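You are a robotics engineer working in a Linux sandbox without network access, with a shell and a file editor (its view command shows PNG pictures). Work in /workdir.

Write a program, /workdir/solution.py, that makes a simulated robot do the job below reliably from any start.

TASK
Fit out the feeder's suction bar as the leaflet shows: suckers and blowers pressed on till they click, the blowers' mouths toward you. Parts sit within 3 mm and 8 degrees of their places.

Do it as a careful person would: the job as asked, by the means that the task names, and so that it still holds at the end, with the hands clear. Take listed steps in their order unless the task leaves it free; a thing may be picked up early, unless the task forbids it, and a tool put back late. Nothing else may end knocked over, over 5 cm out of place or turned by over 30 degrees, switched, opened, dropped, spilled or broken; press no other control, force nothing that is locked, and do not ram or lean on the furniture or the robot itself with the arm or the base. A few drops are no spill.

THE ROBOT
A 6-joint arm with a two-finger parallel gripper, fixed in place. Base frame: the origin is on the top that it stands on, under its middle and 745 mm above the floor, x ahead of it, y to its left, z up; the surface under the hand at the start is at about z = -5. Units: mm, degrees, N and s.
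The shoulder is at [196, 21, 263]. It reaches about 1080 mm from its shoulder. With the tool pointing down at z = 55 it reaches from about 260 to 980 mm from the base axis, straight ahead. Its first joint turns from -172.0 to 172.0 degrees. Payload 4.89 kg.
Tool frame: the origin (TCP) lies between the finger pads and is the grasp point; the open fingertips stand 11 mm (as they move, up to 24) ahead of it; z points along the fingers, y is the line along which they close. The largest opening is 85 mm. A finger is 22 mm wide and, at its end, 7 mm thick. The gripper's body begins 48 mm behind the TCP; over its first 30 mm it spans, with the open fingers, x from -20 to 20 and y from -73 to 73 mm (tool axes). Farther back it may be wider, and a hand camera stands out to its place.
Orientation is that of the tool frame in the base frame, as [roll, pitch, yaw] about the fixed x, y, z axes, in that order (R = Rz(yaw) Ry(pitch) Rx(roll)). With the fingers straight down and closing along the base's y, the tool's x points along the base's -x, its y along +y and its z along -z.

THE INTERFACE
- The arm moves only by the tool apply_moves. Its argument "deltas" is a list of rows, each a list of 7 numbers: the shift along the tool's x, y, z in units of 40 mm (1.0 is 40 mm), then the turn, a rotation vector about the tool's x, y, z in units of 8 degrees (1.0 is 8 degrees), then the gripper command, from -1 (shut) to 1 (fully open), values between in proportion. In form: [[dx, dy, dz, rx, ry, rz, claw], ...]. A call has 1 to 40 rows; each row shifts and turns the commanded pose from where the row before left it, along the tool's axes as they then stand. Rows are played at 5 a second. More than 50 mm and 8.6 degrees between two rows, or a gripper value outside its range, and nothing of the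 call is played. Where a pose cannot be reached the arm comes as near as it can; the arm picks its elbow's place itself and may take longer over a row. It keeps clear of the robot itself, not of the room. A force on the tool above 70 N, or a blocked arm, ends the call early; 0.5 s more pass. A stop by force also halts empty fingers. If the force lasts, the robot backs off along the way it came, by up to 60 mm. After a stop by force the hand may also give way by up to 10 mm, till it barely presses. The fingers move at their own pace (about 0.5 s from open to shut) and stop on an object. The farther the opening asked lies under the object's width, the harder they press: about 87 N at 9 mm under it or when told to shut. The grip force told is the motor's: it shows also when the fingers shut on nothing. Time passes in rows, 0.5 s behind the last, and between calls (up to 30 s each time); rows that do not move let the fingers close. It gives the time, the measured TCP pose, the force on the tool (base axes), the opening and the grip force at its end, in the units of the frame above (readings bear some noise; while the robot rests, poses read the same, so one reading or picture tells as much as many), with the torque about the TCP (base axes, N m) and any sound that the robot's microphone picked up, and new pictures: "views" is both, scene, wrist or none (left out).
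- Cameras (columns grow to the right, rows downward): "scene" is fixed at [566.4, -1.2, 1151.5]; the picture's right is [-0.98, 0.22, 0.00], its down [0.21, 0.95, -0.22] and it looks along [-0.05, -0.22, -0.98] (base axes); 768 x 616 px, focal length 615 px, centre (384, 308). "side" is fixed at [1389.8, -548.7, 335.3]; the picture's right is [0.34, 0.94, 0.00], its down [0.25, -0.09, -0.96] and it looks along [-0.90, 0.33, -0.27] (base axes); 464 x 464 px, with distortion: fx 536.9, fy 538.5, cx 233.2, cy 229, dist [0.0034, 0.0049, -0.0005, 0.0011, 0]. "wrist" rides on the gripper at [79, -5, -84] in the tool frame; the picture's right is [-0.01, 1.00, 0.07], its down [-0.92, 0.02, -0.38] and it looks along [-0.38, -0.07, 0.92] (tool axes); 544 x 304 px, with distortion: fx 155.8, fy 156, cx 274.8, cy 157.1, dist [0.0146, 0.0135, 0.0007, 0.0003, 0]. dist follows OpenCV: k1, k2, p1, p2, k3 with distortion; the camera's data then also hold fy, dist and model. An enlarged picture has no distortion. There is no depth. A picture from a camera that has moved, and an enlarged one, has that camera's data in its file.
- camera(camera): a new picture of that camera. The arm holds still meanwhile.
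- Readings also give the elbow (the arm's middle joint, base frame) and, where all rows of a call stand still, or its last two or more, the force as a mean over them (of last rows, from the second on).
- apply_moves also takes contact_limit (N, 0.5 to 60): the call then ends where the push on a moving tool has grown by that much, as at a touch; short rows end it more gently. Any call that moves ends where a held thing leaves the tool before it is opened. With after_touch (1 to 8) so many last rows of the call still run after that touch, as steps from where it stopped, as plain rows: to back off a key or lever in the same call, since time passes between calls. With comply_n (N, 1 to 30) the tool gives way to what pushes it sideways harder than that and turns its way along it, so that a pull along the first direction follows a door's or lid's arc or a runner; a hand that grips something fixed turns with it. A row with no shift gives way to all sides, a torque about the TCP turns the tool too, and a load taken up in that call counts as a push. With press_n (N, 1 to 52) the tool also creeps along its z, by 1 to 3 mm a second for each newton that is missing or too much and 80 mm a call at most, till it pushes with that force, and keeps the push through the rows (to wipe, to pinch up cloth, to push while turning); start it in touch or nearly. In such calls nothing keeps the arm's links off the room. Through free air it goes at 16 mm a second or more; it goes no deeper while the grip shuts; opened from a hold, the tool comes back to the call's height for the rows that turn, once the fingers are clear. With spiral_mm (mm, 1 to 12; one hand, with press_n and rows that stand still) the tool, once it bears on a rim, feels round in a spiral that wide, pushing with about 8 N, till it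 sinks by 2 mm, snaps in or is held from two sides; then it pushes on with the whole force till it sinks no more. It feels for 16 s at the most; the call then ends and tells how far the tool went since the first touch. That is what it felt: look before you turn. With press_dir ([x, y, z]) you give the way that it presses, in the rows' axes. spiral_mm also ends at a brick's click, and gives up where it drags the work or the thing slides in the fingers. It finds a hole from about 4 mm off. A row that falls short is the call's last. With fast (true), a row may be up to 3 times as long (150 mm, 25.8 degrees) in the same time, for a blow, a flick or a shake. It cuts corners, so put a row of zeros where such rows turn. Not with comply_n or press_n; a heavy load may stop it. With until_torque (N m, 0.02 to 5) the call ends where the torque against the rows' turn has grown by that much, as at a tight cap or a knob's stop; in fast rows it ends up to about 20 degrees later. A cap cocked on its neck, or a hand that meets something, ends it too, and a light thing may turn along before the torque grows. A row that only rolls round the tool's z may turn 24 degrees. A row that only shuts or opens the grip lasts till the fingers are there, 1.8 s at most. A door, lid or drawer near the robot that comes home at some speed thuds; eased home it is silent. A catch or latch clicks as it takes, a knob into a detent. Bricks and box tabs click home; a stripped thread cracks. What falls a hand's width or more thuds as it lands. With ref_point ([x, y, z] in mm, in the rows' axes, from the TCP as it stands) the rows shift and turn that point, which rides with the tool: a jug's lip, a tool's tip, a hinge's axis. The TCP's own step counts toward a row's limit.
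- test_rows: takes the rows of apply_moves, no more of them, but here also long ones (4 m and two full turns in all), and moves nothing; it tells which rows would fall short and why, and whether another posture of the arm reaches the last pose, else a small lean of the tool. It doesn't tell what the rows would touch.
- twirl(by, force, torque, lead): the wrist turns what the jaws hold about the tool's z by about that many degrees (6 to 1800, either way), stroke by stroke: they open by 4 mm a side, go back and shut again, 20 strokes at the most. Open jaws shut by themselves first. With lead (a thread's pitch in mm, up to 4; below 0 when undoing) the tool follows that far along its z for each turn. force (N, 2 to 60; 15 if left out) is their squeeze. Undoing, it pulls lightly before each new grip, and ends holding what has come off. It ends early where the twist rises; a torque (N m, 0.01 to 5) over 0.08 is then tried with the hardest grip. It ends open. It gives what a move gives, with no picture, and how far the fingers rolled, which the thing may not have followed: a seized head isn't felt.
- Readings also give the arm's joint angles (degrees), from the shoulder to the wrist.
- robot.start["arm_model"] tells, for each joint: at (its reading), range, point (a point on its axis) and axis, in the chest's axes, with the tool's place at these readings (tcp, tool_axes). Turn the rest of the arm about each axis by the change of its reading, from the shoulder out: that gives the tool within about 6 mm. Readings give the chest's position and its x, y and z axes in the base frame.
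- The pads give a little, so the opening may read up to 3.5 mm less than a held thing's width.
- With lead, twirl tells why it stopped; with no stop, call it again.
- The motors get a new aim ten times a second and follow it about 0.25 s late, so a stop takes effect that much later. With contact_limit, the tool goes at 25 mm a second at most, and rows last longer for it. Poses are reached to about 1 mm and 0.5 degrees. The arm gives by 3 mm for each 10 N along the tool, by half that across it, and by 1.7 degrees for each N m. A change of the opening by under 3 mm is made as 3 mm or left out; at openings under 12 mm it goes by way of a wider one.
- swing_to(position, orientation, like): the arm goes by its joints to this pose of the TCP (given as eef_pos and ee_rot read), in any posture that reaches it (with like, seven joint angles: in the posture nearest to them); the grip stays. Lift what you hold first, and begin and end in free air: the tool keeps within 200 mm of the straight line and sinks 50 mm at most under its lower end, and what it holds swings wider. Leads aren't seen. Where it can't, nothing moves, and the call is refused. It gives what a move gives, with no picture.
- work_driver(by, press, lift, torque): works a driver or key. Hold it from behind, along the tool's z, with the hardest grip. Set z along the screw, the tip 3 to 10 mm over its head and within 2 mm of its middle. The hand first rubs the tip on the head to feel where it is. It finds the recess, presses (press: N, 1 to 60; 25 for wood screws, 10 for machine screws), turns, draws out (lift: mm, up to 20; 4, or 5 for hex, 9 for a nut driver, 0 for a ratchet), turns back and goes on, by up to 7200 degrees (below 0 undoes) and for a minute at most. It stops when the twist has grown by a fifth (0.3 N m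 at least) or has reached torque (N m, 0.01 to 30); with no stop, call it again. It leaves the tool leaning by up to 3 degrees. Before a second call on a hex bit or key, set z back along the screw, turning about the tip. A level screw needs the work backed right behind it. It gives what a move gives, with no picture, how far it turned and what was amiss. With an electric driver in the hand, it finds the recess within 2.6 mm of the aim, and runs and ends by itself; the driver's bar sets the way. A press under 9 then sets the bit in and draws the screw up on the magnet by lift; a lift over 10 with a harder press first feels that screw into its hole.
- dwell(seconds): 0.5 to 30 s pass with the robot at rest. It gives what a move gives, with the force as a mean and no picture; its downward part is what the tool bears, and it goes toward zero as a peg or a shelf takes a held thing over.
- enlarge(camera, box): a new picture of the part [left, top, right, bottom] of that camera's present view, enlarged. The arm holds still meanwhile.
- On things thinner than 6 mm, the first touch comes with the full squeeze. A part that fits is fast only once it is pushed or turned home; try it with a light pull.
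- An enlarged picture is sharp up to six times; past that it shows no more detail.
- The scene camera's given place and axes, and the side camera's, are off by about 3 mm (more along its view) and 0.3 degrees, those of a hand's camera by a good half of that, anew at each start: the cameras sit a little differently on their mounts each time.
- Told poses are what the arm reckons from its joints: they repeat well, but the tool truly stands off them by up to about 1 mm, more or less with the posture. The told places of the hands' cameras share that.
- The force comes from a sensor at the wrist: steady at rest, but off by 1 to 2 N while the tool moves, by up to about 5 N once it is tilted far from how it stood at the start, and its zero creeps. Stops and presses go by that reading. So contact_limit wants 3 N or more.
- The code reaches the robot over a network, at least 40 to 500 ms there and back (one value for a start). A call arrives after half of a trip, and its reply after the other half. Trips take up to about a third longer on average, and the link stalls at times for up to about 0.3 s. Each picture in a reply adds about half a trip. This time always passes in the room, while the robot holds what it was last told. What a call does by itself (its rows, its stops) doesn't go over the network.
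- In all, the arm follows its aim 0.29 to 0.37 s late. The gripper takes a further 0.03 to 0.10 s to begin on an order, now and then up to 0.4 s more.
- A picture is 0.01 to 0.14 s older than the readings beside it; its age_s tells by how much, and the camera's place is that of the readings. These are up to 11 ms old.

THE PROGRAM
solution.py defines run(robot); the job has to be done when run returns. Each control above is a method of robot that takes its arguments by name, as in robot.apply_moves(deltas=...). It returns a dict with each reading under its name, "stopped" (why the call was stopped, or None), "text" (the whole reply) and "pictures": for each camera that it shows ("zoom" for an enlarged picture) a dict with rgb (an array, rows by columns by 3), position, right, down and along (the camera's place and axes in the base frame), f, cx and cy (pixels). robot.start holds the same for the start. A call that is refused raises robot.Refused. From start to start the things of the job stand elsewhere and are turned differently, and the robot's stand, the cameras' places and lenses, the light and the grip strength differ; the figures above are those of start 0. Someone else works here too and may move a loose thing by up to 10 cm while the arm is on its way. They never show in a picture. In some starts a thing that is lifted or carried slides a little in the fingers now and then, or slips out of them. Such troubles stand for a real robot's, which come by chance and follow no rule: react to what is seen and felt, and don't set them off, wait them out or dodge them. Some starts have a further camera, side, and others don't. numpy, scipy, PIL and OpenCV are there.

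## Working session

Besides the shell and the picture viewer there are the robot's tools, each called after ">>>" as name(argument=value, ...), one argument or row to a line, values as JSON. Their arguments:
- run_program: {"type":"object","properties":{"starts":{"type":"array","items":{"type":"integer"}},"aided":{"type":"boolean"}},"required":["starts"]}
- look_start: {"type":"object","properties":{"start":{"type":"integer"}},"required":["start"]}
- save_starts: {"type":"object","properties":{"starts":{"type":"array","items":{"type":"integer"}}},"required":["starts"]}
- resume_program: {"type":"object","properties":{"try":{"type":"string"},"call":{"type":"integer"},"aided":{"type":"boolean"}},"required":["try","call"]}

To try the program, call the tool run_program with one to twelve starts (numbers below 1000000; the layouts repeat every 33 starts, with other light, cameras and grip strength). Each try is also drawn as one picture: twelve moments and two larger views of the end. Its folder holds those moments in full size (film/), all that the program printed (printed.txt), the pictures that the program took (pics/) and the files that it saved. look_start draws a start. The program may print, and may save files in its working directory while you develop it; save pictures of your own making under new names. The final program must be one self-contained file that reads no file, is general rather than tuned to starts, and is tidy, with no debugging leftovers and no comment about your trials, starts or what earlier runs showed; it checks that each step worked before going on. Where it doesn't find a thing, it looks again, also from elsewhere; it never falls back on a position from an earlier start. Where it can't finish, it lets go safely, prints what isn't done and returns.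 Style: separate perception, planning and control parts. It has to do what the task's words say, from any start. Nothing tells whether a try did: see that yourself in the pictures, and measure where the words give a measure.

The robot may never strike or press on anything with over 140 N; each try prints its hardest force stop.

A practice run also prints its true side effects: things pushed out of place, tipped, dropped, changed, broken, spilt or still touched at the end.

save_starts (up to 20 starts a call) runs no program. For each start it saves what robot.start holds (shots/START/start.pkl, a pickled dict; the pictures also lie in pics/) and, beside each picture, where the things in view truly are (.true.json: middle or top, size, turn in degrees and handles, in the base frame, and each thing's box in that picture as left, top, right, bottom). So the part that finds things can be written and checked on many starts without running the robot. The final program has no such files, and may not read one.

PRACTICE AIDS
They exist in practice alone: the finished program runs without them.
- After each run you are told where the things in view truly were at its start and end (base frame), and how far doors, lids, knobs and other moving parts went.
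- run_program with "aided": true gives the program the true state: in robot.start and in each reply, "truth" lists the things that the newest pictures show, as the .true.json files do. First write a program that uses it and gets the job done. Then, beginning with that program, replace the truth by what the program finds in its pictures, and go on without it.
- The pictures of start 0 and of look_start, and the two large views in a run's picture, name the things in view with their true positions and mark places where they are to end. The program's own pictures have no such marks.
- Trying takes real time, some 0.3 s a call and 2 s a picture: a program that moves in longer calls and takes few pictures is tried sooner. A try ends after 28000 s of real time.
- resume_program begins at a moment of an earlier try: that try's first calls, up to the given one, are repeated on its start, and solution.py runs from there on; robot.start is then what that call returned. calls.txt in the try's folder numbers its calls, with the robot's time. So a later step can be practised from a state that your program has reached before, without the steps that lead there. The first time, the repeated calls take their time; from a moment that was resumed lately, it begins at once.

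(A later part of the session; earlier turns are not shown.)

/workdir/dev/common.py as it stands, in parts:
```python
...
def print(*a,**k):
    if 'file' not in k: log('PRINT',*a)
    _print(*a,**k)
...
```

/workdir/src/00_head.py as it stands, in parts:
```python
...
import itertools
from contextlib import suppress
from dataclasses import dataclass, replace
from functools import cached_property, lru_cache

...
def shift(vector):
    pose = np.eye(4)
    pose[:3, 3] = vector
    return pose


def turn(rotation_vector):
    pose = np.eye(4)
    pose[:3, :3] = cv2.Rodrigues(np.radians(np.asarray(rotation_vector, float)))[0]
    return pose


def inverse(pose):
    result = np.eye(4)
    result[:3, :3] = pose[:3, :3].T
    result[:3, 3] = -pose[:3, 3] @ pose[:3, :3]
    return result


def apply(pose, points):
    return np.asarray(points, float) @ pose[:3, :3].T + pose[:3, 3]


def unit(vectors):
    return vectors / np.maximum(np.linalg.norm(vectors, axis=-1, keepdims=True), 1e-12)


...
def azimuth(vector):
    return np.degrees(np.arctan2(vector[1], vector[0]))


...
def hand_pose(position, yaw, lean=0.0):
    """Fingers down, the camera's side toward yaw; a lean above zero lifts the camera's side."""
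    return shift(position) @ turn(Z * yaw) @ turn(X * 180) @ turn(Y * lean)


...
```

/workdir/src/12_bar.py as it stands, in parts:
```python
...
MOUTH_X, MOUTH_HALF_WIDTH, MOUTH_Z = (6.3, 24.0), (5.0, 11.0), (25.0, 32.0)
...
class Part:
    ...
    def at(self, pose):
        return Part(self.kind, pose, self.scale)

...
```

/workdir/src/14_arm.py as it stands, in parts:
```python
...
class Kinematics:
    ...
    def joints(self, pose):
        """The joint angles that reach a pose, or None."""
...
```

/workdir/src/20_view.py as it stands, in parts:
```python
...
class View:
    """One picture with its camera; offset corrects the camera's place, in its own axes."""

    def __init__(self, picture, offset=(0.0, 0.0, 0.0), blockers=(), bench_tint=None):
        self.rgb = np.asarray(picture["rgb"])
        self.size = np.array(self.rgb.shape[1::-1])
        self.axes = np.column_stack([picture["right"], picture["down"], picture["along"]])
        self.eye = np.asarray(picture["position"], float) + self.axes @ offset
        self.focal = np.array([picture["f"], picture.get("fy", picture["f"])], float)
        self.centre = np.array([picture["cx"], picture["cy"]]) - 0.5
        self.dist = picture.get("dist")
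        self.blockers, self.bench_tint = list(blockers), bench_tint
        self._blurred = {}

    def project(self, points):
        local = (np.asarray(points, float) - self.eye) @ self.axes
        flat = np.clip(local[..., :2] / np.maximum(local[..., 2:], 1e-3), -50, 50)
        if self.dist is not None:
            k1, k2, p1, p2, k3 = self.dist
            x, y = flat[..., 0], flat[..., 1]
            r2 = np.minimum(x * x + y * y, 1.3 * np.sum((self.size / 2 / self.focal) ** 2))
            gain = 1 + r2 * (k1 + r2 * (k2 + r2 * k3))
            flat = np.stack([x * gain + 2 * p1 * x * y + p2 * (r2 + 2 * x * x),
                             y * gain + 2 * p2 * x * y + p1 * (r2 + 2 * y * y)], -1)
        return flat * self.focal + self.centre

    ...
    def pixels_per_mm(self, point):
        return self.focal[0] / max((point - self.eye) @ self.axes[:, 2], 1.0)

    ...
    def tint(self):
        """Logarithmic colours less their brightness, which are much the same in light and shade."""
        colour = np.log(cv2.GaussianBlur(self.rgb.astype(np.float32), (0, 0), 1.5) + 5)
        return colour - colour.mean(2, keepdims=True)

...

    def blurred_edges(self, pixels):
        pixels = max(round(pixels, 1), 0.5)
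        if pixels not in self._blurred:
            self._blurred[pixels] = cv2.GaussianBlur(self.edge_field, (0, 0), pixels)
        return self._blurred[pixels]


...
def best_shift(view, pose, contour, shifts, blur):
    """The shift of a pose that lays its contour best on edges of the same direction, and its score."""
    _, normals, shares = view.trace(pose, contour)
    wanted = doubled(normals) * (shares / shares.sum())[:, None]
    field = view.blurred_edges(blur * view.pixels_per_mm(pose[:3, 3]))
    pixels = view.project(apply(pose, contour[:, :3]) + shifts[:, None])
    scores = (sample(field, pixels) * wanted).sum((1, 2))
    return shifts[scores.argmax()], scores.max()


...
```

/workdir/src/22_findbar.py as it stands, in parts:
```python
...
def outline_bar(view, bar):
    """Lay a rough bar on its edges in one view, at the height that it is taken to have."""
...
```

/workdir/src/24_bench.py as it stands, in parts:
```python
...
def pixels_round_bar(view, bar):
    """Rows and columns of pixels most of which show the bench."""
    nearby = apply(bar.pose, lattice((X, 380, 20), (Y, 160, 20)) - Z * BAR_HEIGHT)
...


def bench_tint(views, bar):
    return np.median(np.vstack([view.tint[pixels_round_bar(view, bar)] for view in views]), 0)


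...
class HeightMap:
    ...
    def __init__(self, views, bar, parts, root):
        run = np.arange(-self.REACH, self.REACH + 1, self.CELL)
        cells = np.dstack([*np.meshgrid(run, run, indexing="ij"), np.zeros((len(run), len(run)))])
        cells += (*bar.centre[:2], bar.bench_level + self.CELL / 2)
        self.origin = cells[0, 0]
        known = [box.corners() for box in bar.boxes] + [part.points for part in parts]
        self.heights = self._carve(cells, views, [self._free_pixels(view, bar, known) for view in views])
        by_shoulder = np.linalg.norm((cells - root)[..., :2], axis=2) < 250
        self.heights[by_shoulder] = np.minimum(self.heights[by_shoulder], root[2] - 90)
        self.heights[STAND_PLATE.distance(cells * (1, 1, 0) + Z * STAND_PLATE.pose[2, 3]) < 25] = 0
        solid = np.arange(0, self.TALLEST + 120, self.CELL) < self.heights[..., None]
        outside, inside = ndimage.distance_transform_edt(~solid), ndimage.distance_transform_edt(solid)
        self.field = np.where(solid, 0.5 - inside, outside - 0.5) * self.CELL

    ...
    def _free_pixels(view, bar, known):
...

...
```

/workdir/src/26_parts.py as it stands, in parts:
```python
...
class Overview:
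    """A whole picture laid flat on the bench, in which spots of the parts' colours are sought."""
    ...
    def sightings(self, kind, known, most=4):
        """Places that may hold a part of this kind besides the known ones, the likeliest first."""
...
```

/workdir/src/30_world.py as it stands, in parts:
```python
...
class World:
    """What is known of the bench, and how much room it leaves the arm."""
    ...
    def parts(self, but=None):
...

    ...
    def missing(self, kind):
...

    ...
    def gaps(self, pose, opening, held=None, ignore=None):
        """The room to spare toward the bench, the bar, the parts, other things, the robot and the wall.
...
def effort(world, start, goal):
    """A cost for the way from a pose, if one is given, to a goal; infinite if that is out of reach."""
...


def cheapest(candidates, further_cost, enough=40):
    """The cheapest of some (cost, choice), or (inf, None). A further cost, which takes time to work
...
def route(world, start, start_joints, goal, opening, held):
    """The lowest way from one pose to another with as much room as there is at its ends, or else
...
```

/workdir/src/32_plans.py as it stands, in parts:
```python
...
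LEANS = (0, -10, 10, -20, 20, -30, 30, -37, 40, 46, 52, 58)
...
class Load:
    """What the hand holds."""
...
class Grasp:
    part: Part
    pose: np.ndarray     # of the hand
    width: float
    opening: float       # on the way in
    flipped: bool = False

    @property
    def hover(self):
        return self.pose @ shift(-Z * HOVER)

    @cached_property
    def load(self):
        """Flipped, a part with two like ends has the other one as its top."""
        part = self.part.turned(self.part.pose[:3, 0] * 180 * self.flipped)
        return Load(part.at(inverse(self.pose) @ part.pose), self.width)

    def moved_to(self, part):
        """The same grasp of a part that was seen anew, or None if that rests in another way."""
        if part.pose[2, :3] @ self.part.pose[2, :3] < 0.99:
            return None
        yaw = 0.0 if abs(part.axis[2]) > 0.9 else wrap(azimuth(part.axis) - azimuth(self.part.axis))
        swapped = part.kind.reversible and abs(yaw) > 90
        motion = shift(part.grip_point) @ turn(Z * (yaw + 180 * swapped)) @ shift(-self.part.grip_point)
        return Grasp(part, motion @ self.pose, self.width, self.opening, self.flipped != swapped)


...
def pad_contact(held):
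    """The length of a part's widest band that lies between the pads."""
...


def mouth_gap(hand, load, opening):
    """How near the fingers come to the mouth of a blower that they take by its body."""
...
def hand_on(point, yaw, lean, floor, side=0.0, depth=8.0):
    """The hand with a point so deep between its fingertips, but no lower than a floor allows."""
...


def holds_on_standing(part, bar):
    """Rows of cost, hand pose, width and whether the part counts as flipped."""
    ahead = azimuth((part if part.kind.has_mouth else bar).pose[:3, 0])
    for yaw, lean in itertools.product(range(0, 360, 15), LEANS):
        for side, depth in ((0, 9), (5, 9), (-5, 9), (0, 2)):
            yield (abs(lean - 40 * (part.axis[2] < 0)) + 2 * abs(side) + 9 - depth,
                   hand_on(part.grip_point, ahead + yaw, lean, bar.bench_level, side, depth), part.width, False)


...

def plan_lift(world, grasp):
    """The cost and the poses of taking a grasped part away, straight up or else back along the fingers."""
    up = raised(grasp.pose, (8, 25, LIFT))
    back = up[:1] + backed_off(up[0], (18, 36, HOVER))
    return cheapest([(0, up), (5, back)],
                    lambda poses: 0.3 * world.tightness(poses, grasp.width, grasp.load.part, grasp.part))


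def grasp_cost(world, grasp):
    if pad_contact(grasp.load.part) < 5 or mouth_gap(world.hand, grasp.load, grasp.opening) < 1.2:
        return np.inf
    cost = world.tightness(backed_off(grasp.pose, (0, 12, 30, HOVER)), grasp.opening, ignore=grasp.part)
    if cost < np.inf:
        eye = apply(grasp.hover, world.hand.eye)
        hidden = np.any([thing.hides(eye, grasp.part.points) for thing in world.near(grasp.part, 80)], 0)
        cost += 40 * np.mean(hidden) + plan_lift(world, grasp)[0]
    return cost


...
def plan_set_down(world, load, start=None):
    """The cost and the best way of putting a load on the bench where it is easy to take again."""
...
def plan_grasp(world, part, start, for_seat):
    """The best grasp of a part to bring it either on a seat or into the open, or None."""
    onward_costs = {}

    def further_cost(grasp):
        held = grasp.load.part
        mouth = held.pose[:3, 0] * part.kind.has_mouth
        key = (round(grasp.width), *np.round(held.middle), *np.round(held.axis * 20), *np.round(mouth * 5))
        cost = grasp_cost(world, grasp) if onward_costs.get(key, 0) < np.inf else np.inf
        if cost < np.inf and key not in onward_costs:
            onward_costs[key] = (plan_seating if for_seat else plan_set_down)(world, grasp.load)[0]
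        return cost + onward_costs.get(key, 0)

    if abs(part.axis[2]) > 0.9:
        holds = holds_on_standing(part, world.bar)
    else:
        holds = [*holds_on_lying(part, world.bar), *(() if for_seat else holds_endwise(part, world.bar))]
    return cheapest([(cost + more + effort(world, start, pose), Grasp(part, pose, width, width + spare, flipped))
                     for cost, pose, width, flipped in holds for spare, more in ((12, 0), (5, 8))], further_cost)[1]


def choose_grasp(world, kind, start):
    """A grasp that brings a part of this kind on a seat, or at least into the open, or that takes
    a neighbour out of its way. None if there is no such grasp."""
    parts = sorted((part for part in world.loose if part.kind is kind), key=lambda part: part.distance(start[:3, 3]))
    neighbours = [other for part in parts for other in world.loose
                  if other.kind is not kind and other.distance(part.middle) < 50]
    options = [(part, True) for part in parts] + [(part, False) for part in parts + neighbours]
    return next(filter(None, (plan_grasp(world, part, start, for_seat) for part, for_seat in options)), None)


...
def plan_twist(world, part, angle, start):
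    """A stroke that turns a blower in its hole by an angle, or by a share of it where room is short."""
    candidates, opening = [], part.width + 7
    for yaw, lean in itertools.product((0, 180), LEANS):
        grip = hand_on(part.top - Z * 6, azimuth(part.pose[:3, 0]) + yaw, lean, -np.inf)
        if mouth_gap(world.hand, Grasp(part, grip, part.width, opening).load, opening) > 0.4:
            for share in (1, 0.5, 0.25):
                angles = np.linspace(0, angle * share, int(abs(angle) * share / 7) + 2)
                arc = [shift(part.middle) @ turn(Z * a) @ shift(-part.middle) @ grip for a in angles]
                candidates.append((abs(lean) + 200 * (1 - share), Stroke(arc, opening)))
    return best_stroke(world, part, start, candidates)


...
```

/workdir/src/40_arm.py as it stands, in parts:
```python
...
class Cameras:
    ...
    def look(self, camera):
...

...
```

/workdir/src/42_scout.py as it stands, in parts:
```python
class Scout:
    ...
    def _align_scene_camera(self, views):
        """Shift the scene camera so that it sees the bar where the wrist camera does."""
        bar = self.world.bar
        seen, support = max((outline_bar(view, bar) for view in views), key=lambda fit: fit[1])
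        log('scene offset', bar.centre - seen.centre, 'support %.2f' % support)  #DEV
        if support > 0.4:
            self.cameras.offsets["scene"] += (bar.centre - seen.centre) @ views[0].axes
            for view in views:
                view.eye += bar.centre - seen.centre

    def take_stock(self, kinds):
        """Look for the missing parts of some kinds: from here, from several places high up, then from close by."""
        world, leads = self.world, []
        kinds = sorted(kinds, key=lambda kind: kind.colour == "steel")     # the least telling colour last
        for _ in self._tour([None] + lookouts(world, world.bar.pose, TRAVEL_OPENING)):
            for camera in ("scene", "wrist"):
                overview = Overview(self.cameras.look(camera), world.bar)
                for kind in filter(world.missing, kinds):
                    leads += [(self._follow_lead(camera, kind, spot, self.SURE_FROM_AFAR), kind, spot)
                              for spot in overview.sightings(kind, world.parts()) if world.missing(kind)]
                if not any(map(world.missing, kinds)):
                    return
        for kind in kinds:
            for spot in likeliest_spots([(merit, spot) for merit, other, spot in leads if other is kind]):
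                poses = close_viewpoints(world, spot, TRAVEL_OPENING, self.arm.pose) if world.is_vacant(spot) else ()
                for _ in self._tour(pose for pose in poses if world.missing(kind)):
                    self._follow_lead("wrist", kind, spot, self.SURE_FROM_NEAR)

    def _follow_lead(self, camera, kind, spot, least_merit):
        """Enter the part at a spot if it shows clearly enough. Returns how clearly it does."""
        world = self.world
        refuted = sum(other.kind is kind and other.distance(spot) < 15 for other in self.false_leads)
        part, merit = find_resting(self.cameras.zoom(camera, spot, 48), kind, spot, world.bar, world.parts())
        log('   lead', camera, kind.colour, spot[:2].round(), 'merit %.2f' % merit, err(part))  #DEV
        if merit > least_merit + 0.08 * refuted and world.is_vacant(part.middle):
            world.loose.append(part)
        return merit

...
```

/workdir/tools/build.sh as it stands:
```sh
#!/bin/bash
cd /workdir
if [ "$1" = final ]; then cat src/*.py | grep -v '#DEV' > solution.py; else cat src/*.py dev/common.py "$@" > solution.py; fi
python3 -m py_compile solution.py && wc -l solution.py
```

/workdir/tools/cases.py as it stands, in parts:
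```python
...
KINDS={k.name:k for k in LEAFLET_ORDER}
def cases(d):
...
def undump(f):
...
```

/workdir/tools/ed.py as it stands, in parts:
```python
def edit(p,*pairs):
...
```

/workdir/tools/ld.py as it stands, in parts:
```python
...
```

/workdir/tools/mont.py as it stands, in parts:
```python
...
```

View /tmp/m.png

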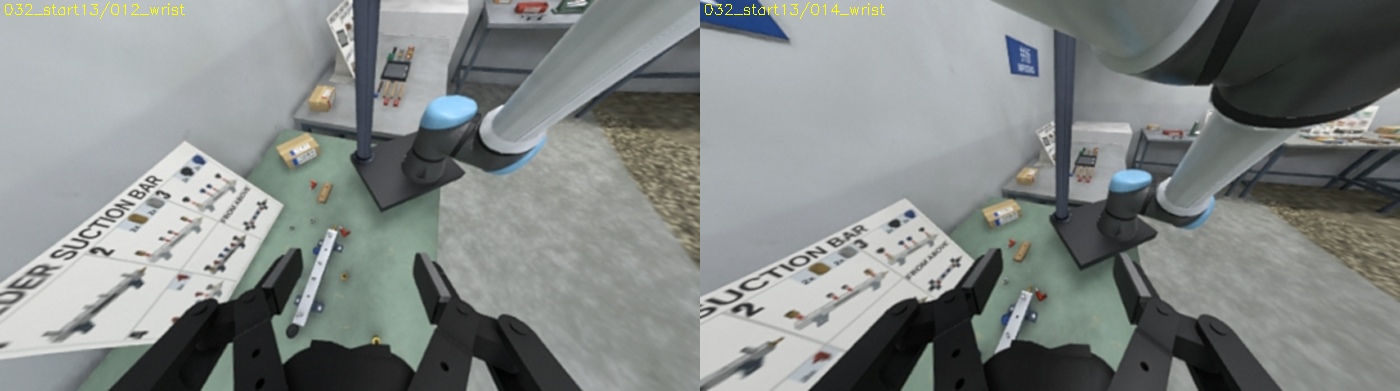

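```bash
cd /workdir; cat src/12_bar.py; cat tools/ed.py tools/cases.py tools/regress.py
```

```text
@dataclass(frozen=True)
class Seat:
    """A place on the bar: a stem with its bore, or a hole (height zero)."""
    x: float
    height: float
    radius: float
    bore: float


OUTER_STEMS = (Seat(-125, 35, 6.0, 2.4), Seat(125, 35, 6.0, 2.4))
INNER_STEMS = (Seat(-25, 25, 4.5, 1.8), Seat(25, 25, 4.5, 1.8))
HOLES = (Seat(-75, 0, 0.0, 4.2), Seat(75, 0, 0.0, 4.2))
SEATS = OUTER_STEMS + INNER_STEMS + HOLES
BAR_HALF_LENGTH, BAR_HALF_WIDTH, BAR_HEIGHT = 150.0, 18.0, 46.0
ROUGH_BENCH_LEVEL, USUAL_SCALE = -5.0, 0.97
ROOM_BEHIND_BAR = 462.0     # the bench ends at a wall on the leaflet's side


class Bar:
    """The suction bar. Origin: the middle of its top. x points to the hose nipple, and -y is the
    label's side, which faces the leaflet's reader. All parts share the bar's scale."""

    def __init__(self, pose, scale):
        self.pose, self.scale = pose, scale
        self.frame = scaled(pose, scale)
        self.centre = pose[:3, 3]
        self.bench_level = self.centre[2] - BAR_HEIGHT * scale

    @staticmethod
    @lru_cache
    def contour():
        """The edges of the top face, the holes and the bores of the stems."""
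        corners = np.array([[1, 1, 0], [-1, 1, 0], [-1, -1, 0], [1, -1, 0]]) * [BAR_HALF_LENGTH, BAR_HALF_WIDTH, 0]
        edges = [segment(corners[k - 1], corners[k], 8 if k % 2 else 3) for k in range(4)]
        return np.vstack(edges + [circle((seat.x, 0, seat.height), seat.bore, 20) for seat in SEATS])

    @cached_property
    def boxes(self):
        """The body, the nipple, the two feet and the stems."""
        spans = [((-BAR_HALF_LENGTH, -BAR_HALF_WIDTH, -26), (BAR_HALF_LENGTH, BAR_HALF_WIDTH, 0)),
                 ((BAR_HALF_LENGTH, -8, -21), (BAR_HALF_LENGTH + 30, 8, -5))]
        for x in (-100, 100):
            spans += [((x - 14, -50, -BAR_HEIGHT), (x + 14, 50, -37)),
                      ((x - 5, -44, -37), (x + 5, 44, -33)),
                      ((x - 12, -26, -37), (x + 12, 26, -8))]
        spans += [((s.x - s.radius, -s.radius, 0), (s.x + s.radius, s.radius, s.height)) for s in SEATS if s.height]
        return [Box(self.pose, *(np.array(span, float) * self.scale)) for span in spans]

    def moved(self, way):
        return Bar(shift(way) @ self.pose, self.scale)

    def home(self, kind, seat):
        """The pose of a part that is fitted as the leaflet shows, a mouth toward the label's side."""
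        return self.pose @ shift(np.array([seat.x, 0, kind.home_height]) * self.scale) @ turn(Z * -90)

    def misfit(self, part, seat):
        """How far a part on a seat has yet to go down, and by what angle it has yet to turn."""
        home = self.home(part.kind, seat)
        angle = wrap(azimuth(home[:3, 0]) - azimuth(part.pose[:3, 0]))
        return part.pose[2, 3] - home[2, 3], angle * part.kind.has_mouth


@dataclass(frozen=True)
class Kind:
    """A kind of part: a turned shape about z, with its origin in the face that it is seated on."""
    name: str
    colour: str
    outline: tuple       # (z, radius) from the bottom up
    hollow: tuple        # (z, radius) of the empty space inside
    rims: tuple          # (z, radius) of the circles that show as edges
    grip: tuple          # (z, radius) of the band that the fingers take
    seats: tuple
    home_height: float   # of its origin over the bar's top
    lying_tilt: float    # of its axis when it lies on its side
    engagement: float = 5.0     # it is brought at least so far on its seat before the fingers let go
    clicks: bool = False
    soft: bool = False
    has_mouth: bool = False

    @property
    def reversible(self):
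        return not self.clicks

    @property
    def height(self):
        return self.outline[-1][0]

    @property
    def travel(self):
        """How far it goes down from meeting its seat to being home."""
        return self.seats[0].height - self.home_height - self.outline[0][0]

    @property
    def spread(self):
        """Roughly the radius that it covers on the bench."""
        return self.grip[1] * (2 if self.has_mouth else 1)


def sleeve_kind(name, colour, radius, bore, length, seats):
    hollow = ((0, bore + 0.8), (0.8, bore), (length - 0.8, bore), (length, bore + 0.8))
    return Kind(name, colour, ((0, radius), (length, radius)), hollow,
                ((0.5, radius), (length - 0.5, radius), *hollow[1:3]), (length / 2, radius), seats, 0, 90)


def sucker_kind(name, colour, cup, neck, sleeve):
    socket = sleeve.seats[0].radius + 0.6
    return Kind(name, colour, ((0, neck), (7, neck), (14, cup), (22, cup)),
                ((0, socket), (9, socket), (9.1, 0), (14.9, 0), (15, cup - 1.5), (22, cup - 1.5)),
                ((0, socket), (0, neck), (14, cup), (22, cup), (22, cup - 1.5), (15, 1.9)),
                (18, cup), sleeve.seats, sleeve.height, np.degrees(np.arctan2(14, cup - neck)),
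                clicks=True, soft=True)


BRASS_SLEEVE = sleeve_kind("long brass sleeve", "brass", 11, 6.4, 26, OUTER_STEMS)
STEEL_SLEEVE = sleeve_kind("short steel sleeve", "steel", 9, 4.9, 16, INNER_STEMS)
BLACK_SUCKER = sucker_kind("big black sucker", "black", 18, 10.5, BRASS_SLEEVE)
BLUE_SUCKER = sucker_kind("small blue sucker", "blue", 14, 9, STEEL_SLEEVE)
BLOWER = Kind("red blower", "red", ((-14, 3.6), (-0.01, 3.6), (0, 8), (34, 8)), ((-14, 0), (34, 0)),
              ((-14, 3), (0.3, 8), (33.3, 8)), (8, 8), HOLES, 0, 90, engagement=7.0, clicks=True, has_mouth=True)
LEAFLET_ORDER = (BRASS_SLEEVE, STEEL_SLEEVE, BLACK_SUCKER, BLUE_SUCKER, BLOWER)

# The blower's fan-shaped mouth points along its x. On its side, the fan rolls it a little; mouth down, it tilts it.
MOUTH_X, MOUTH_HALF_WIDTH, MOUTH_Z = (6.3, 24.0), (5.0, 11.0), (25.0, 32.0)
MOUTH_LIFT, MOUTH_DOWN_TILT = 7.0, 62.0
MOUTH_CORNERS = np.array([[(x, side * w, MOUTH_Z[k]) for side, k in ((1, 0), (1, 1), (-1, 1), (-1, 0))]
                          for x, w in zip(MOUTH_X, MOUTH_HALF_WIDTH)])


def is_inside(kind, points, skin):
    """Whether points in a part's own axes lie deeper than skin in its material."""
    x, y, z = np.moveaxis(points, -1, 0)
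    radius = np.hypot(x, y)
    outer = np.minimum(*(np.interp(z + dz, *zip(*kind.outline), left=0, right=0) for dz in (-skin, skin)))
    inner = np.maximum(*(np.interp(z + dz, *zip(*kind.hollow)) for dz in (-skin, skin)))
    inside = (radius < outer - skin) & (radius >= inner)
    if kind.has_mouth:
        inside |= ((x > 0) & (x < MOUTH_X[1] - skin) & (z > MOUTH_Z[0] + skin) & (z < MOUTH_Z[1] - skin)
                   & (np.abs(y) < np.interp(x, MOUTH_X, MOUTH_HALF_WIDTH) - skin))
    return inside


@lru_cache
def creases(kind):
    """All sharp edges of a part, as a contour."""
    edges = [circle((0, 0, z), r, int(4 * r) + 4) for z, r in kind.rims]
    if kind.has_mouth:
        root, tip = MOUTH_CORNERS
        edges += [segment(a, tip[k], 1.5) for k in range(4) for a in (root[k], tip[k - 1])]
    return np.vstack(edges)


def visible_contour(kind, eye):
    """The edges and outlines of a part that are seen from a point in its own axes."""
    edges = [creases(kind)]
    for (z0, r0), (z1, r1) in zip(kind.outline, kind.outline[1:]):
        grazing = (r0 + (r1 - r0) / (z1 - z0) * (eye[2] - z0)) / max(np.hypot(*eye[:2]), 1e-6)
        if z1 - z0 > 1 and abs(grazing) < 1:
            for a in np.arctan2(eye[1], eye[0]) + np.arccos(grazing) * np.array([-1, 1]):
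                out = np.array([np.cos(a), np.sin(a), 0])
                edges.append(segment(out * r0 + Z * z0, out * r1 + Z * z1, 1.5))
    contour = np.vstack(edges)
    sight = contour[:, None, :3] + unit(eye - contour[:, None, :3]) * np.geomspace(0.7, 45, 24)[:, None]
    return contour[~is_inside(kind, sight, 0.15).any(1)]


@lru_cache
def convex_pieces(kind):
    """Point sets whose hulls together make up a part."""
    rings = [circle((0, 0, z), r, 20)[:, :3] for z, r in kind.outline]
    pieces = [np.vstack(pair) for pair in zip(rings, rings[1:])]
    return pieces + [MOUTH_CORNERS.reshape(-1, 3)] * kind.has_mouth


def resting_pose(kind, rotation):
    """A part that is turned so and touches a level top, its grip band over the origin."""
    pose = rotation @ shift(-Z * kind.grip[0])
    return shift(-Z * apply(pose, np.vstack(convex_pieces(kind)))[:, 2].min()) @ pose


@lru_cache
def resting_poses(kind):
    """The steady ways in which a part can rest."""
    turns = [turn(Y * kind.lying_tilt)]
    if kind.has_mouth:
        turns = [turns[0] @ turn(Z * side * (90 + MOUTH_LIFT)) for side in (1, -1)] + [turn(Y * MOUTH_DOWN_TILT)]
    else:
        turns.insert(0, np.eye(4))
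    if not kind.reversible:
        turns.append(turn(Y * 180))
    return [resting_pose(kind, rotation) for rotation in turns]


class Part:
    """A part of some kind at a pose."""

    def __init__(self, kind, pose, scale):
        self.kind, self.pose, self.scale = kind, pose, scale
        self.frame = scaled(pose, scale)
        self.axis = pose[:3, 2]
        self.grip_point = apply(self.frame, Z * kind.grip[0])
        self.middle = apply(self.frame, Z * kind.height / 2)
        self.foot, self.top = apply(self.frame, [Z * kind.outline[0][0], Z * kind.height])
        self.width = 2 * kind.grip[1] * scale

    @classmethod
    def resting(cls, kind, rest, spot, yaw, scale):
        return cls(kind, scaled(scaled(shift(spot) @ turn(Z * yaw), scale) @ rest, 1 / scale), scale)

    def at(self, pose):
        return Part(self.kind, pose, self.scale)

    def moved(self, way):
        return self.at(shift(way) @ self.pose)

    def turned(self, rotation_vector):
        """Turned about its middle."""
        return self.at(shift(self.middle) @ turn(rotation_vector) @ shift(-self.middle) @ self.pose)

    @property
    def tilt(self):
        return angle_between(self.axis, Z)

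    @cached_property
    def points(self):
        return apply(self.frame, np.vstack(convex_pieces(self.kind)))

    def contour_from(self, eye):
        return visible_contour(self.kind, apply(inverse(self.pose), eye) / self.scale)

    def mouth_distance(self, points):
        x, y, z = np.moveaxis(apply(inverse(self.pose), points) / self.scale, -1, 0)
        excess = np.stack([np.maximum(MOUTH_X[0] - x, x - MOUTH_X[1]), np.maximum(MOUTH_Z[0] - z, z - MOUTH_Z[1]),
                           np.abs(y) - np.interp(x, MOUTH_X, MOUTH_HALF_WIDTH)], -1)
        return self.scale * signed_length(excess)

    def distance(self, points):
        local = apply(inverse(self.pose), points) / self.scale
        radius, z = np.hypot(local[..., 0], local[..., 1]), local[..., 2]
        nearest = self.mouth_distance(points) if self.kind.has_mouth else np.inf
        for (z0, r0), (z1, r1) in zip(self.kind.outline, self.kind.outline[1:]):
            excess = np.stack([radius - max(r0, r1), np.maximum(z0 - z, z - z1)], -1)
            nearest = np.minimum(nearest, self.scale * signed_length(excess))
        return nearest

    def hides(self, eye, points):
        way = unit(points - eye)
        reach = np.minimum(way @ (self.middle - eye), np.linalg.norm(points - eye, axis=-1) - 12)
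        return np.any([self.distance(eye + way * (reach + d)[..., None]) < 1 for d in (-12, -6, 0, 6, 11)], 0)


def edit(p,*pairs):
    p='/workdir/src/'+p if '/' not in p else p
    s=open(p).read()
    for pr in pairs:
        if len(pr)==2:
            assert s.count(pr[0])==1,(p,pr[0],s.count(pr[0])); s=s.replace(*pr)
        else:
            i=s.index(pr[0]); j=s.index(pr[1],i+1) if pr[1] else len(s); s=s[:i]+pr[2]+s[j:]
    open(p,'w').write(s)
def log(*a): pass
def note_fit(*a): pass
KINDS={k.name:k for k in LEAFLET_ORDER}
def cases(d):
    def dec(x):
        if isinstance(x,list): return [dec(y) for y in x]
        if isinstance(x,tuple):
            return {'part':lambda:Part(KINDS[x[1]],x[2],x[3]),'bar':lambda:Bar(x[1],x[2]),'kind':lambda:KINDS[x[1]],'seat':lambda:[s for s in SEATS if s.x==x[1]][0]}[x[0]]()
        return x
    out=[]
    with open(d+'/cases.pkl','rb') as f:
        while True:
            try: name,n,v,a,T=pickle.load(f)
            except EOFError: break
            view=View(dict(rgb=cv2.imdecode(v['png'],1),right=v['axes'][:,0],down=v['axes'][:,1],along=v['axes'][:,2],position=v['eye'],f=v['focal'][0],fy=v['focal'][1],cx=v['centre'][0]+.5,cy=v['centre'][1]+.5,dist=v['dist']),blockers=[Box(p,-h,h) for p,h in v['boxes']]+[Capsule(*c) for c in v.get('caps',[])],bench_tint=v.get('bench_tint'))
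            out.append((name,n,view,[dec(x) for x in a],T))
    return out
def crop(view,part,r=22,size=400,contour=True):
    c=view.project(part.middle); h=r*view.pixels_per_mm(part.middle); up=size/2/h
    M=np.array([[up,0,size/2-c[0]*up],[0,up,size/2-c[1]*up]])
    im=cv2.warpAffine(view.rgb[:,:,::-1].copy(),M,(size,size),flags=cv2.INTER_CUBIC)
    if contour:
        for p in view.project(apply(part.frame,shown_contour(part,view,[])[:,:3])):
            u,v=np.round(M@np.r_[p,1]).astype(int)
            if 0<=u<size-1 and 0<=v<size-1: im[v,u]=(255,0,255); im[v,u+1]=(255,0,255)
    return im
def undump(f):
    D=pickle.load(open(f,'rb')); P=lambda t:Part(KINDS[t[0]],t[1],t[2])
    w=World(Kinematics(D['start']),Hand(D['cam'])); w.bar=D['bar'] and Bar(*D['bar'])
    if D['hm']:
        w.height_map=HeightMap.__new__(HeightMap); w.height_map.origin,w.height_map.heights,w.height_map.field=D['hm'][0],D['hm'][1],D['hm'][2].astype(float)
    w.loose=[P(t) for t in D['loose']]; w.seated={(KINDS[t[0]],[s for s in SEATS if s.x==x][0]):P(t) for x,t in D['seated']}
    D['load']=D['load'] and Load(P(D['load'][0]),D['load'][1])
    return w,D
# usage: regress.py dirs... : accuracy of held / seated / hover fits against truth
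exec(open('tools/ld.py').read()); exec(open('tools/cases.py').read())
S={}
for d in sys.argv[1:]:
  C=cases(d)
  while C:
    name,n,view,a,T=C.pop(0)
    if name=='find_resting':
        if view.size[0]!=544 or view.pixels_per_mm(a[1])<2.5 or np.linalg.norm(view.eye-a[1])>230: continue
    elif name not in('find_held','find_seated'): continue
    if not T: continue
    p,m=globals()[name](view,*a)
    if p is None: continue
    c=apply(p.frame,(8,0,10)) if p.kind.has_mouth else p.middle
    ts=[t for t in T if t['name']==p.kind.name and np.linalg.norm(c-t['centre'])<15]
    if not ts: S.setdefault((name,'absent'),[]).append((m,0,0,d[5:],n)); continue
    e=c-ts[0]['centre']
    S.setdefault((name,p.kind.colour),[]).append((m,np.linalg.norm(e[:2]),abs(e[2]),d[5:],n))
for k in sorted(S):
    A=np.array([s[:3] for s in S[k]]); w=min(S[k]); b=max(S[k],key=lambda s:s[1]+s[2])
    print(k,len(A),'merit min %.2f med %.2f max %.2f'%(A[:,0].min(),np.median(A[:,0]),A[:,0].max()),'xy mean %.2f max %.1f z mean %.2f max %.1f'%(A[:,1].mean(),A[:,1].max(),A[:,2].mean(),A[:,2].max()),w[3:],b[3:])
```

```bash
cd /workdir; cp -r src /tmp/src_bak3; export OMP_NUM_THREADS=1; python3 - <<'E'
exec(open('/workdir/tools/ed.py').read())
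edit('00_head.py',('''def inverse(pose):''','''def turn_about(point, rotation_vector):
    return shift(point) @ turn(rotation_vector) @ shift(-point)


def inverse(pose):'''))
edit('12_bar.py',('shift(self.middle) @ turn(rotation_vector) @ shift(-self.middle) @ self.pose','turn_about(self.middle, rotation_vector) @ self.pose'))
edit('32_plans.py',
('''    flipped: bool = False

''','''    flipped: bool = False     # a part with two like ends has the other one as its top
    skew: float = 0.0         # the jaws turn the part by this angle as they shut

'''),
('''        """Flipped, a part with two like ends has the other one as its top."""
''',''),
('''        return Load(part.at(inverse(self.pose) @ part.pose), self.width)''',
'''        in_line = turn_about(part.grip_point, Z * self.skew) @ part.pose
        return Load(part.at(inverse(self.pose) @ in_line), self.width)'''),
('return Grasp(part, motion @ self.pose, self.width, self.opening, self.flipped != swapped)','return replace(self, part=part, pose=motion @ self.pose, flipped=self.flipped != swapped)'),
('def holds_on_standing','def plan_lift','''def grasps_of_standing(part, bar):
    """Costs and grasps, these without any opening to spare."""
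    ahead = azimuth((part if part.kind.has_mouth else bar).pose[:3, 0])
    for yaw, lean in itertools.product(range(0, 360, 15), LEANS):
        for side, depth in ((0, 9), (5, 9), (-5, 9), (0, 2)):
            pose = hand_on(part.grip_point, ahead + yaw, lean, bar.bench_level, side, depth)
            cost = abs(lean - 40 * (part.axis[2] < 0)) + 2 * abs(side) + 9 - depth
            yield cost, Grasp(part, pose, part.width, part.width)


def grasps_of_lying(part, bar):
    """A blower on its side is best taken from mouth to back, since the hand can then lean far toward its top."""
    if part.kind.has_mouth and part.pose[2, 0] < -0.5:
        holds = [(0, apply(part.frame, Z * z), part.width, False) for z in (part.kind.grip[0], 18, 27)]
    elif part.kind.has_mouth:
        span = (MOUTH_X[1] + 1) * part.scale + part.width / 2
        head = apply(part.frame, Z * np.mean(MOUTH_Z)) + unit(part.pose[:3, 0] * (1, 1, 0)) * (span - part.width) / 2
        holds = [(0, head, span, False), (20, part.grip_point, part.width, False)]
    else:
        holds = [(abs(along), part.grip_point + part.axis * along, part.width, along < 0)
                 for along in (1, 5, -1, -5)[:4 if part.kind.reversible else 1]]
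    for (cost, point, width, flipped), yaw, lean in itertools.product(holds, (0, 180), LEANS):
        pose = hand_on(point, azimuth(part.axis) + yaw, lean, bar.bench_level)
        yield cost + 0.2 * abs(lean), Grasp(part, pose, width, width, flipped)


def makeshift_grasps(part, bar):
    """A lying part taken by its ends, or a blower's body at a slant. That only serves to bring it into the open."""
    length = np.ptp(part.points @ unit(part.axis * (1, 1, 0)))
    for yaw, lean, side in itertools.product((90, -90), LEANS, (0, 5, -5)):
        pose = hand_on((part.foot + part.top) / 2, azimuth(part.axis) + yaw, lean, bar.bench_level, side)
        yield 40 + abs(lean) + abs(side), Grasp(part, pose, length, length)
    for yaw, lean, skew in itertools.product((0, 180), LEANS, (18, -18, 36, -36) * part.kind.has_mouth):
        pose = hand_on(part.grip_point, azimuth(part.axis) + skew + yaw, lean, bar.bench_level)
        yield 40 + abs(lean) + abs(skew), Grasp(part, pose, part.width, part.width + 0.8 * abs(skew), skew=skew)


'''),
('''    if pad_contact(grasp.load.part) < 5 or mouth_gap(world.hand, grasp.load, grasp.opening) < 1.2:
        return np.inf
''','''    loads = [grasp.load, replace(grasp, skew=0).load] if grasp.skew else [grasp.load]
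    if pad_contact(grasp.load.part) < 5 or min(mouth_gap(world.hand, load, grasp.opening) for load in loads) < 1.2:
        return np.inf
'''),
('''    if abs(part.axis[2]) > 0.9:
        holds = holds_on''','def choose_grasp','''    if abs(part.axis[2]) > 0.9:
        grasps = grasps_of_standing(part, world.bar)
    else:
        grasps = [*grasps_of_lying(part, world.bar), *(() if for_seat else makeshift_grasps(part, world.bar))]
    return cheapest([(cost + more + effort(world, start, grasp.pose), replace(grasp, opening=grasp.opening + spare))
                     for cost, grasp in grasps for spare, more in ((12, 0), (5, 8))], further_cost)[1]


'''),
('shift(part.middle) @ turn(Z * a) @ shift(-part.middle) @ grip','turn_about(part.middle, Z * a) @ grip'))
E
cat > /tmp/t7.py <<'E'
exec(open('tools/ld.py').read()); exec(open('tools/cases.py').read())
w,D=undump('runs/031_start13/dump1.pkl')
p=min(w.loose,key=lambda p:np.linalg.norm(p.middle-(-118,-407,0)))
for cost,g in makeshift_grasps(p,w.bar):
    g=replace(g,opening=g.opening+5); pose=g.pose
    gp=w.gaps(pose,g.opening,ignore=p)
    if gp[4]<-5 or not g.skew: continue
    print(g.skew,'z',pose[:3,2],'x',pose[:3,0],gp,w.gaps(g.hover,g.opening,ignore=p)[3:],pad_contact(g.load.part),'%.1f'%mouth_gap(w.hand,g.load,g.opening),plan_lift(w,g)[0],grasp_cost(w,g))
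g=plan_grasp(w,p,D['pose'],False); print(g and (g.skew,g.pose[:3,2],g.opening))
if g:
  r=route(w,D['pose'],D['joints'],g.hover,g.opening,None); print(r and len(r))
  up=plan_lift(w,g)[1][-1]; w.loose.remove(p); pl=plan_set_down(w,g.load,up)[1]; print(pl.pose[:3,3])
  r=route(w,up,w.kinematics.joints(up),shift(Z*45)@pl.pose,g.width,g.load.part); print(r and len(r))
E
python3 /tmp/t7.py
```

```text
18 z [-0.48  0.43 -0.77] x [-0.57  0.51  0.64] [ 0.83 14.   14.   18.01 -0.88 14.  ] [34.42  1.19 14.  ] 10.5 2.2 inf inf
36 z [-0.59  0.26 -0.77] x [-0.7   0.31  0.64] [ 2.09 14.   14.   19.16  7.46 14.  ] [30.96  7.36 14.  ] 10.5 2.2 15.615010629955988 43.10758311353264
-18 z [-0.15  0.7  -0.69] x [-0.14  0.68  0.72] [  0.8   14.    14.   -39.39  -0.17  14.  ] [-62.28   2.96  14.  ] 10.0 2.4 inf inf
36 z [-0.66  0.29 -0.69] x [-0.63  0.28  0.72] [ 1.93 14.   14.   16.31  7.71 14.  ] [25.46  1.12 14.  ] 10.0 2.4 9.713031894012005 65.46904366187194
-18 z [-0.16  0.77 -0.62] x [-0.13  0.6   0.79] [  0.76  14.    14.   -62.54  16.73  14.  ] [-93.  20.  14.] 10.5 3.0 inf inf
36 z [-0.72  0.32 -0.62] x [-0.56  0.25  0.79] [ 1.76 14.   14.   10.93 -2.53 14.  ] [ 18.88 -10.1   14.  ] 10.5 3.0 inf inf
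-36 z [ 0.08  0.78 -0.62] x [0.06 0.61 0.79] [  1.76  14.    14.   -51.09  10.12  14.  ] [-77.47  16.37  14.  ] 10.5 3.0 inf inf
-18 z [-0.18  0.83 -0.53] x [-0.11  0.52  0.85] [  0.73  14.    14.   -87.85  20.    14.  ] [-121.81   20.     14.  ] 11.0 3.6 inf inf
-36 z [ 0.09  0.84 -0.53] x [0.06 0.53 0.85] [  1.57  14.    14.   -66.41  20.    14.  ] [-100.74   20.     11.4 ] 11.0 4.1 inf inf
36 z [-0.55  0.24 -0.8 ] x [ 0.73 -0.32 -0.6 ] [ 2.16 14.   14.   20.43 -1.12 14.  ] [34.32  0.1  14.  ] 10.5 2.2 inf inf
(36, array([-0.59,  0.26, -0.77]), np.float64(55.64722951014593))
18
[ 398.55 -229.32   21.73]
23
```

```bash
cd /workdir; export OMP_NUM_THREADS=1; cat > /tmp/t8.py <<'E'
exec(open('tools/ld.py').read()); exec(open('tools/cases.py').read())
import json,glob
w,D=undump('runs/031_start13/dump1.pkl')
for s in sorted(glob.glob('shots/*'),key=lambda s:int(s[6:])):
    try: d=json.load(open(s+'/pics/000_scene.true.json'))
    except: continue
    T=d if isinstance(d,list) else d.get('things',[])
    out=[]
    for t in T:
        if t['name'] not in KINDS: continue
        c=np.array(t['centre']); g=max(w.kinematics.joints(hand_pose(c+Z*15,y)) is not None and World(w.kinematics,w.hand).gaps(hand_pose(c+Z*15,y),30)[4] or -99 for y in range(0,360,45))
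        if g<15: out.append((t['name'][-12:],c[:2].tolist(),round(g)))
    print(s,len(T),out)
E
python3 /tmp/t8.py
```

```text
shots/0 12 [('brass sleeve', [112.0, -311.0], -99), ('steel sleeve', [934.0, -396.0], -99)]
shots/1 12 [(' blue sucker', [260.0, -16.0], -99), ('black sucker', [137.0, 280.0], -99), ('red blower', [342.0, -78.0], -99)]
shots/2 12 [('steel sleeve', [109.0, -411.0], 12)]
shots/3 12 [('red blower', [304.0, 169.0], -99)]
shots/5 13 [('brass sleeve', [106.0, -372.0], -7)]
shots/6 11 [('brass sleeve', [338.0, 51.0], -99), ('steel sleeve', [232.0, 148.0], -99)]
shots/7 11 [('steel sleeve', [252.0, -171.0], -99), ('black sucker', [169.0, -41.0], -99)]
shots/8 10 [('steel sleeve', [225.0, -248.0], -99), (' blue sucker', [229.0, -129.0], -99)]
shots/9 10 [('red blower', [99.0, 935.0], -99)]
shots/10 11 [('steel sleeve', [134.0, -232.0], -99), (' blue sucker', [260.0, -217.0], -99)]
shots/11 10 []
shots/12 13 [('brass sleeve', [1004.0, -38.0], -99)]
shots/13 10 [('steel sleeve', [40.0, -532.0], 4), ('steel sleeve', [43.0, -452.0], -13), ('red blower', [132.0, -353.0], -1), ('red blower', [-118.0, -407.0], -95)]
shots/14 10 [(' blue sucker', [257.0, 207.0], -99)]
shots/15 10 [('steel sleeve', [316.0, 46.0], -99)]
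shots/16 11 [('brass sleeve', [323.0, 103.0], -99), ('red blower', [156.0, 284.0], -99)]
shots/17 13 [('steel sleeve', [315.0, -100.0], -99), ('black sucker', [253.0, -99.0], -99)]
shots/18 12 [('steel sleeve', [328.0, 95.0], -99), (' blue sucker', [251.0, -218.0], -99), ('red blower', [355.0, 18.0], -99)]
shots/19 13 [('steel sleeve', [291.0, -54.0], -99), ('black sucker', [981.0, -126.0], -99), (' blue sucker', [265.0, -213.0], -99)]
```

```bash
cd /workdir; export OMP_NUM_THREADS=1; python3 - <<'E'
exec(open('/workdir/tools/ed.py').read())
edit('00_head.py',('from contextlib import suppress\n','from contextlib import suppress\nfrom copy import copy\n'))
edit('20_view.py',('''    """One picture with its camera; offset corrects the camera's place, in its own axes."""
''','''    """One picture with its camera; offset corrects the camera's place, in its own axes.

    It holds on to the large images derived from it, so a view that is kept for long is worked on in copies.
    """
'''),
('''        self._blurred = {}

    def project''','''
    def project'''),
('''    def blurred_edges(self, pixels):
        pixels = max(round(pixels, 1), 0.5)
        if pixels not in self._blurred:
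            self._blurred[pixels] = cv2.GaussianBlur(self.edge_field, (0, 0), pixels)
        return self._blurred[pixels]
''','''    @cached_property
    def blurred_edges(self):
        """The edge field as a function of the blur in pixels."""
        field = self.edge_field
        return lru_cache(4)(lambda pixels: cv2.GaussianBlur(field, (0, 0), max(pixels, 0.5)))
'''),
('view.blurred_edges(blur * view.pixels_per_mm(pose[:3, 3]))','view.blurred_edges(round(blur * view.pixels_per_mm(pose[:3, 3]), 1))'))
edit('24_bench.py',('[view.tint[pixels_round_bar(view, bar)] for view in views]','[copy(view).tint[pixels_round_bar(view, bar)] for view in views]'),
('[self._free_pixels(view, bar, known) for view in views]','[self._free_pixels(copy(view), bar, known) for view in views]'),
('''        outside, inside = ndimage.distance_transform_edt(~solid), ndimage.distance_transform_edt(solid)
''','''        outside, inside = (np.float32(ndimage.distance_transform_edt(space)) for space in (~solid, solid))
'''))
edit('42_scout.py',('max((outline_bar(view, bar) for view in views)','max((outline_bar(copy(view), bar) for view in views)'),
('''                overview = Overview(self.cameras.look(camera), world.bar)
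                for kind in filter(world.missing, kinds):
                    leads += [(self._follow_lead(camera, kind, spot, self.SURE_FROM_AFAR), kind, spot)
                              for spot in overview.sightings(kind, world.parts()) if world.missing(kind)]
''','''                leads += self._scan(camera, kinds)
'''),
('''    def _follow_lead(self''','''    def _scan(self, camera, kinds):
        """Follow the leads in one whole picture. Returns rows of merit, kind and spot."""
        world = self.world
        overview = Overview(self.cameras.look(camera), world.bar)
        return [(self._follow_lead(camera, kind, spot, self.SURE_FROM_AFAR), kind, spot)
                for kind in filter(world.missing, kinds)
                for spot in overview.sightings(kind, world.parts()) if world.missing(kind)]

    def _follow_lead(self'''))
E
tools/build.sh
```

```text
2333 solution.py
```

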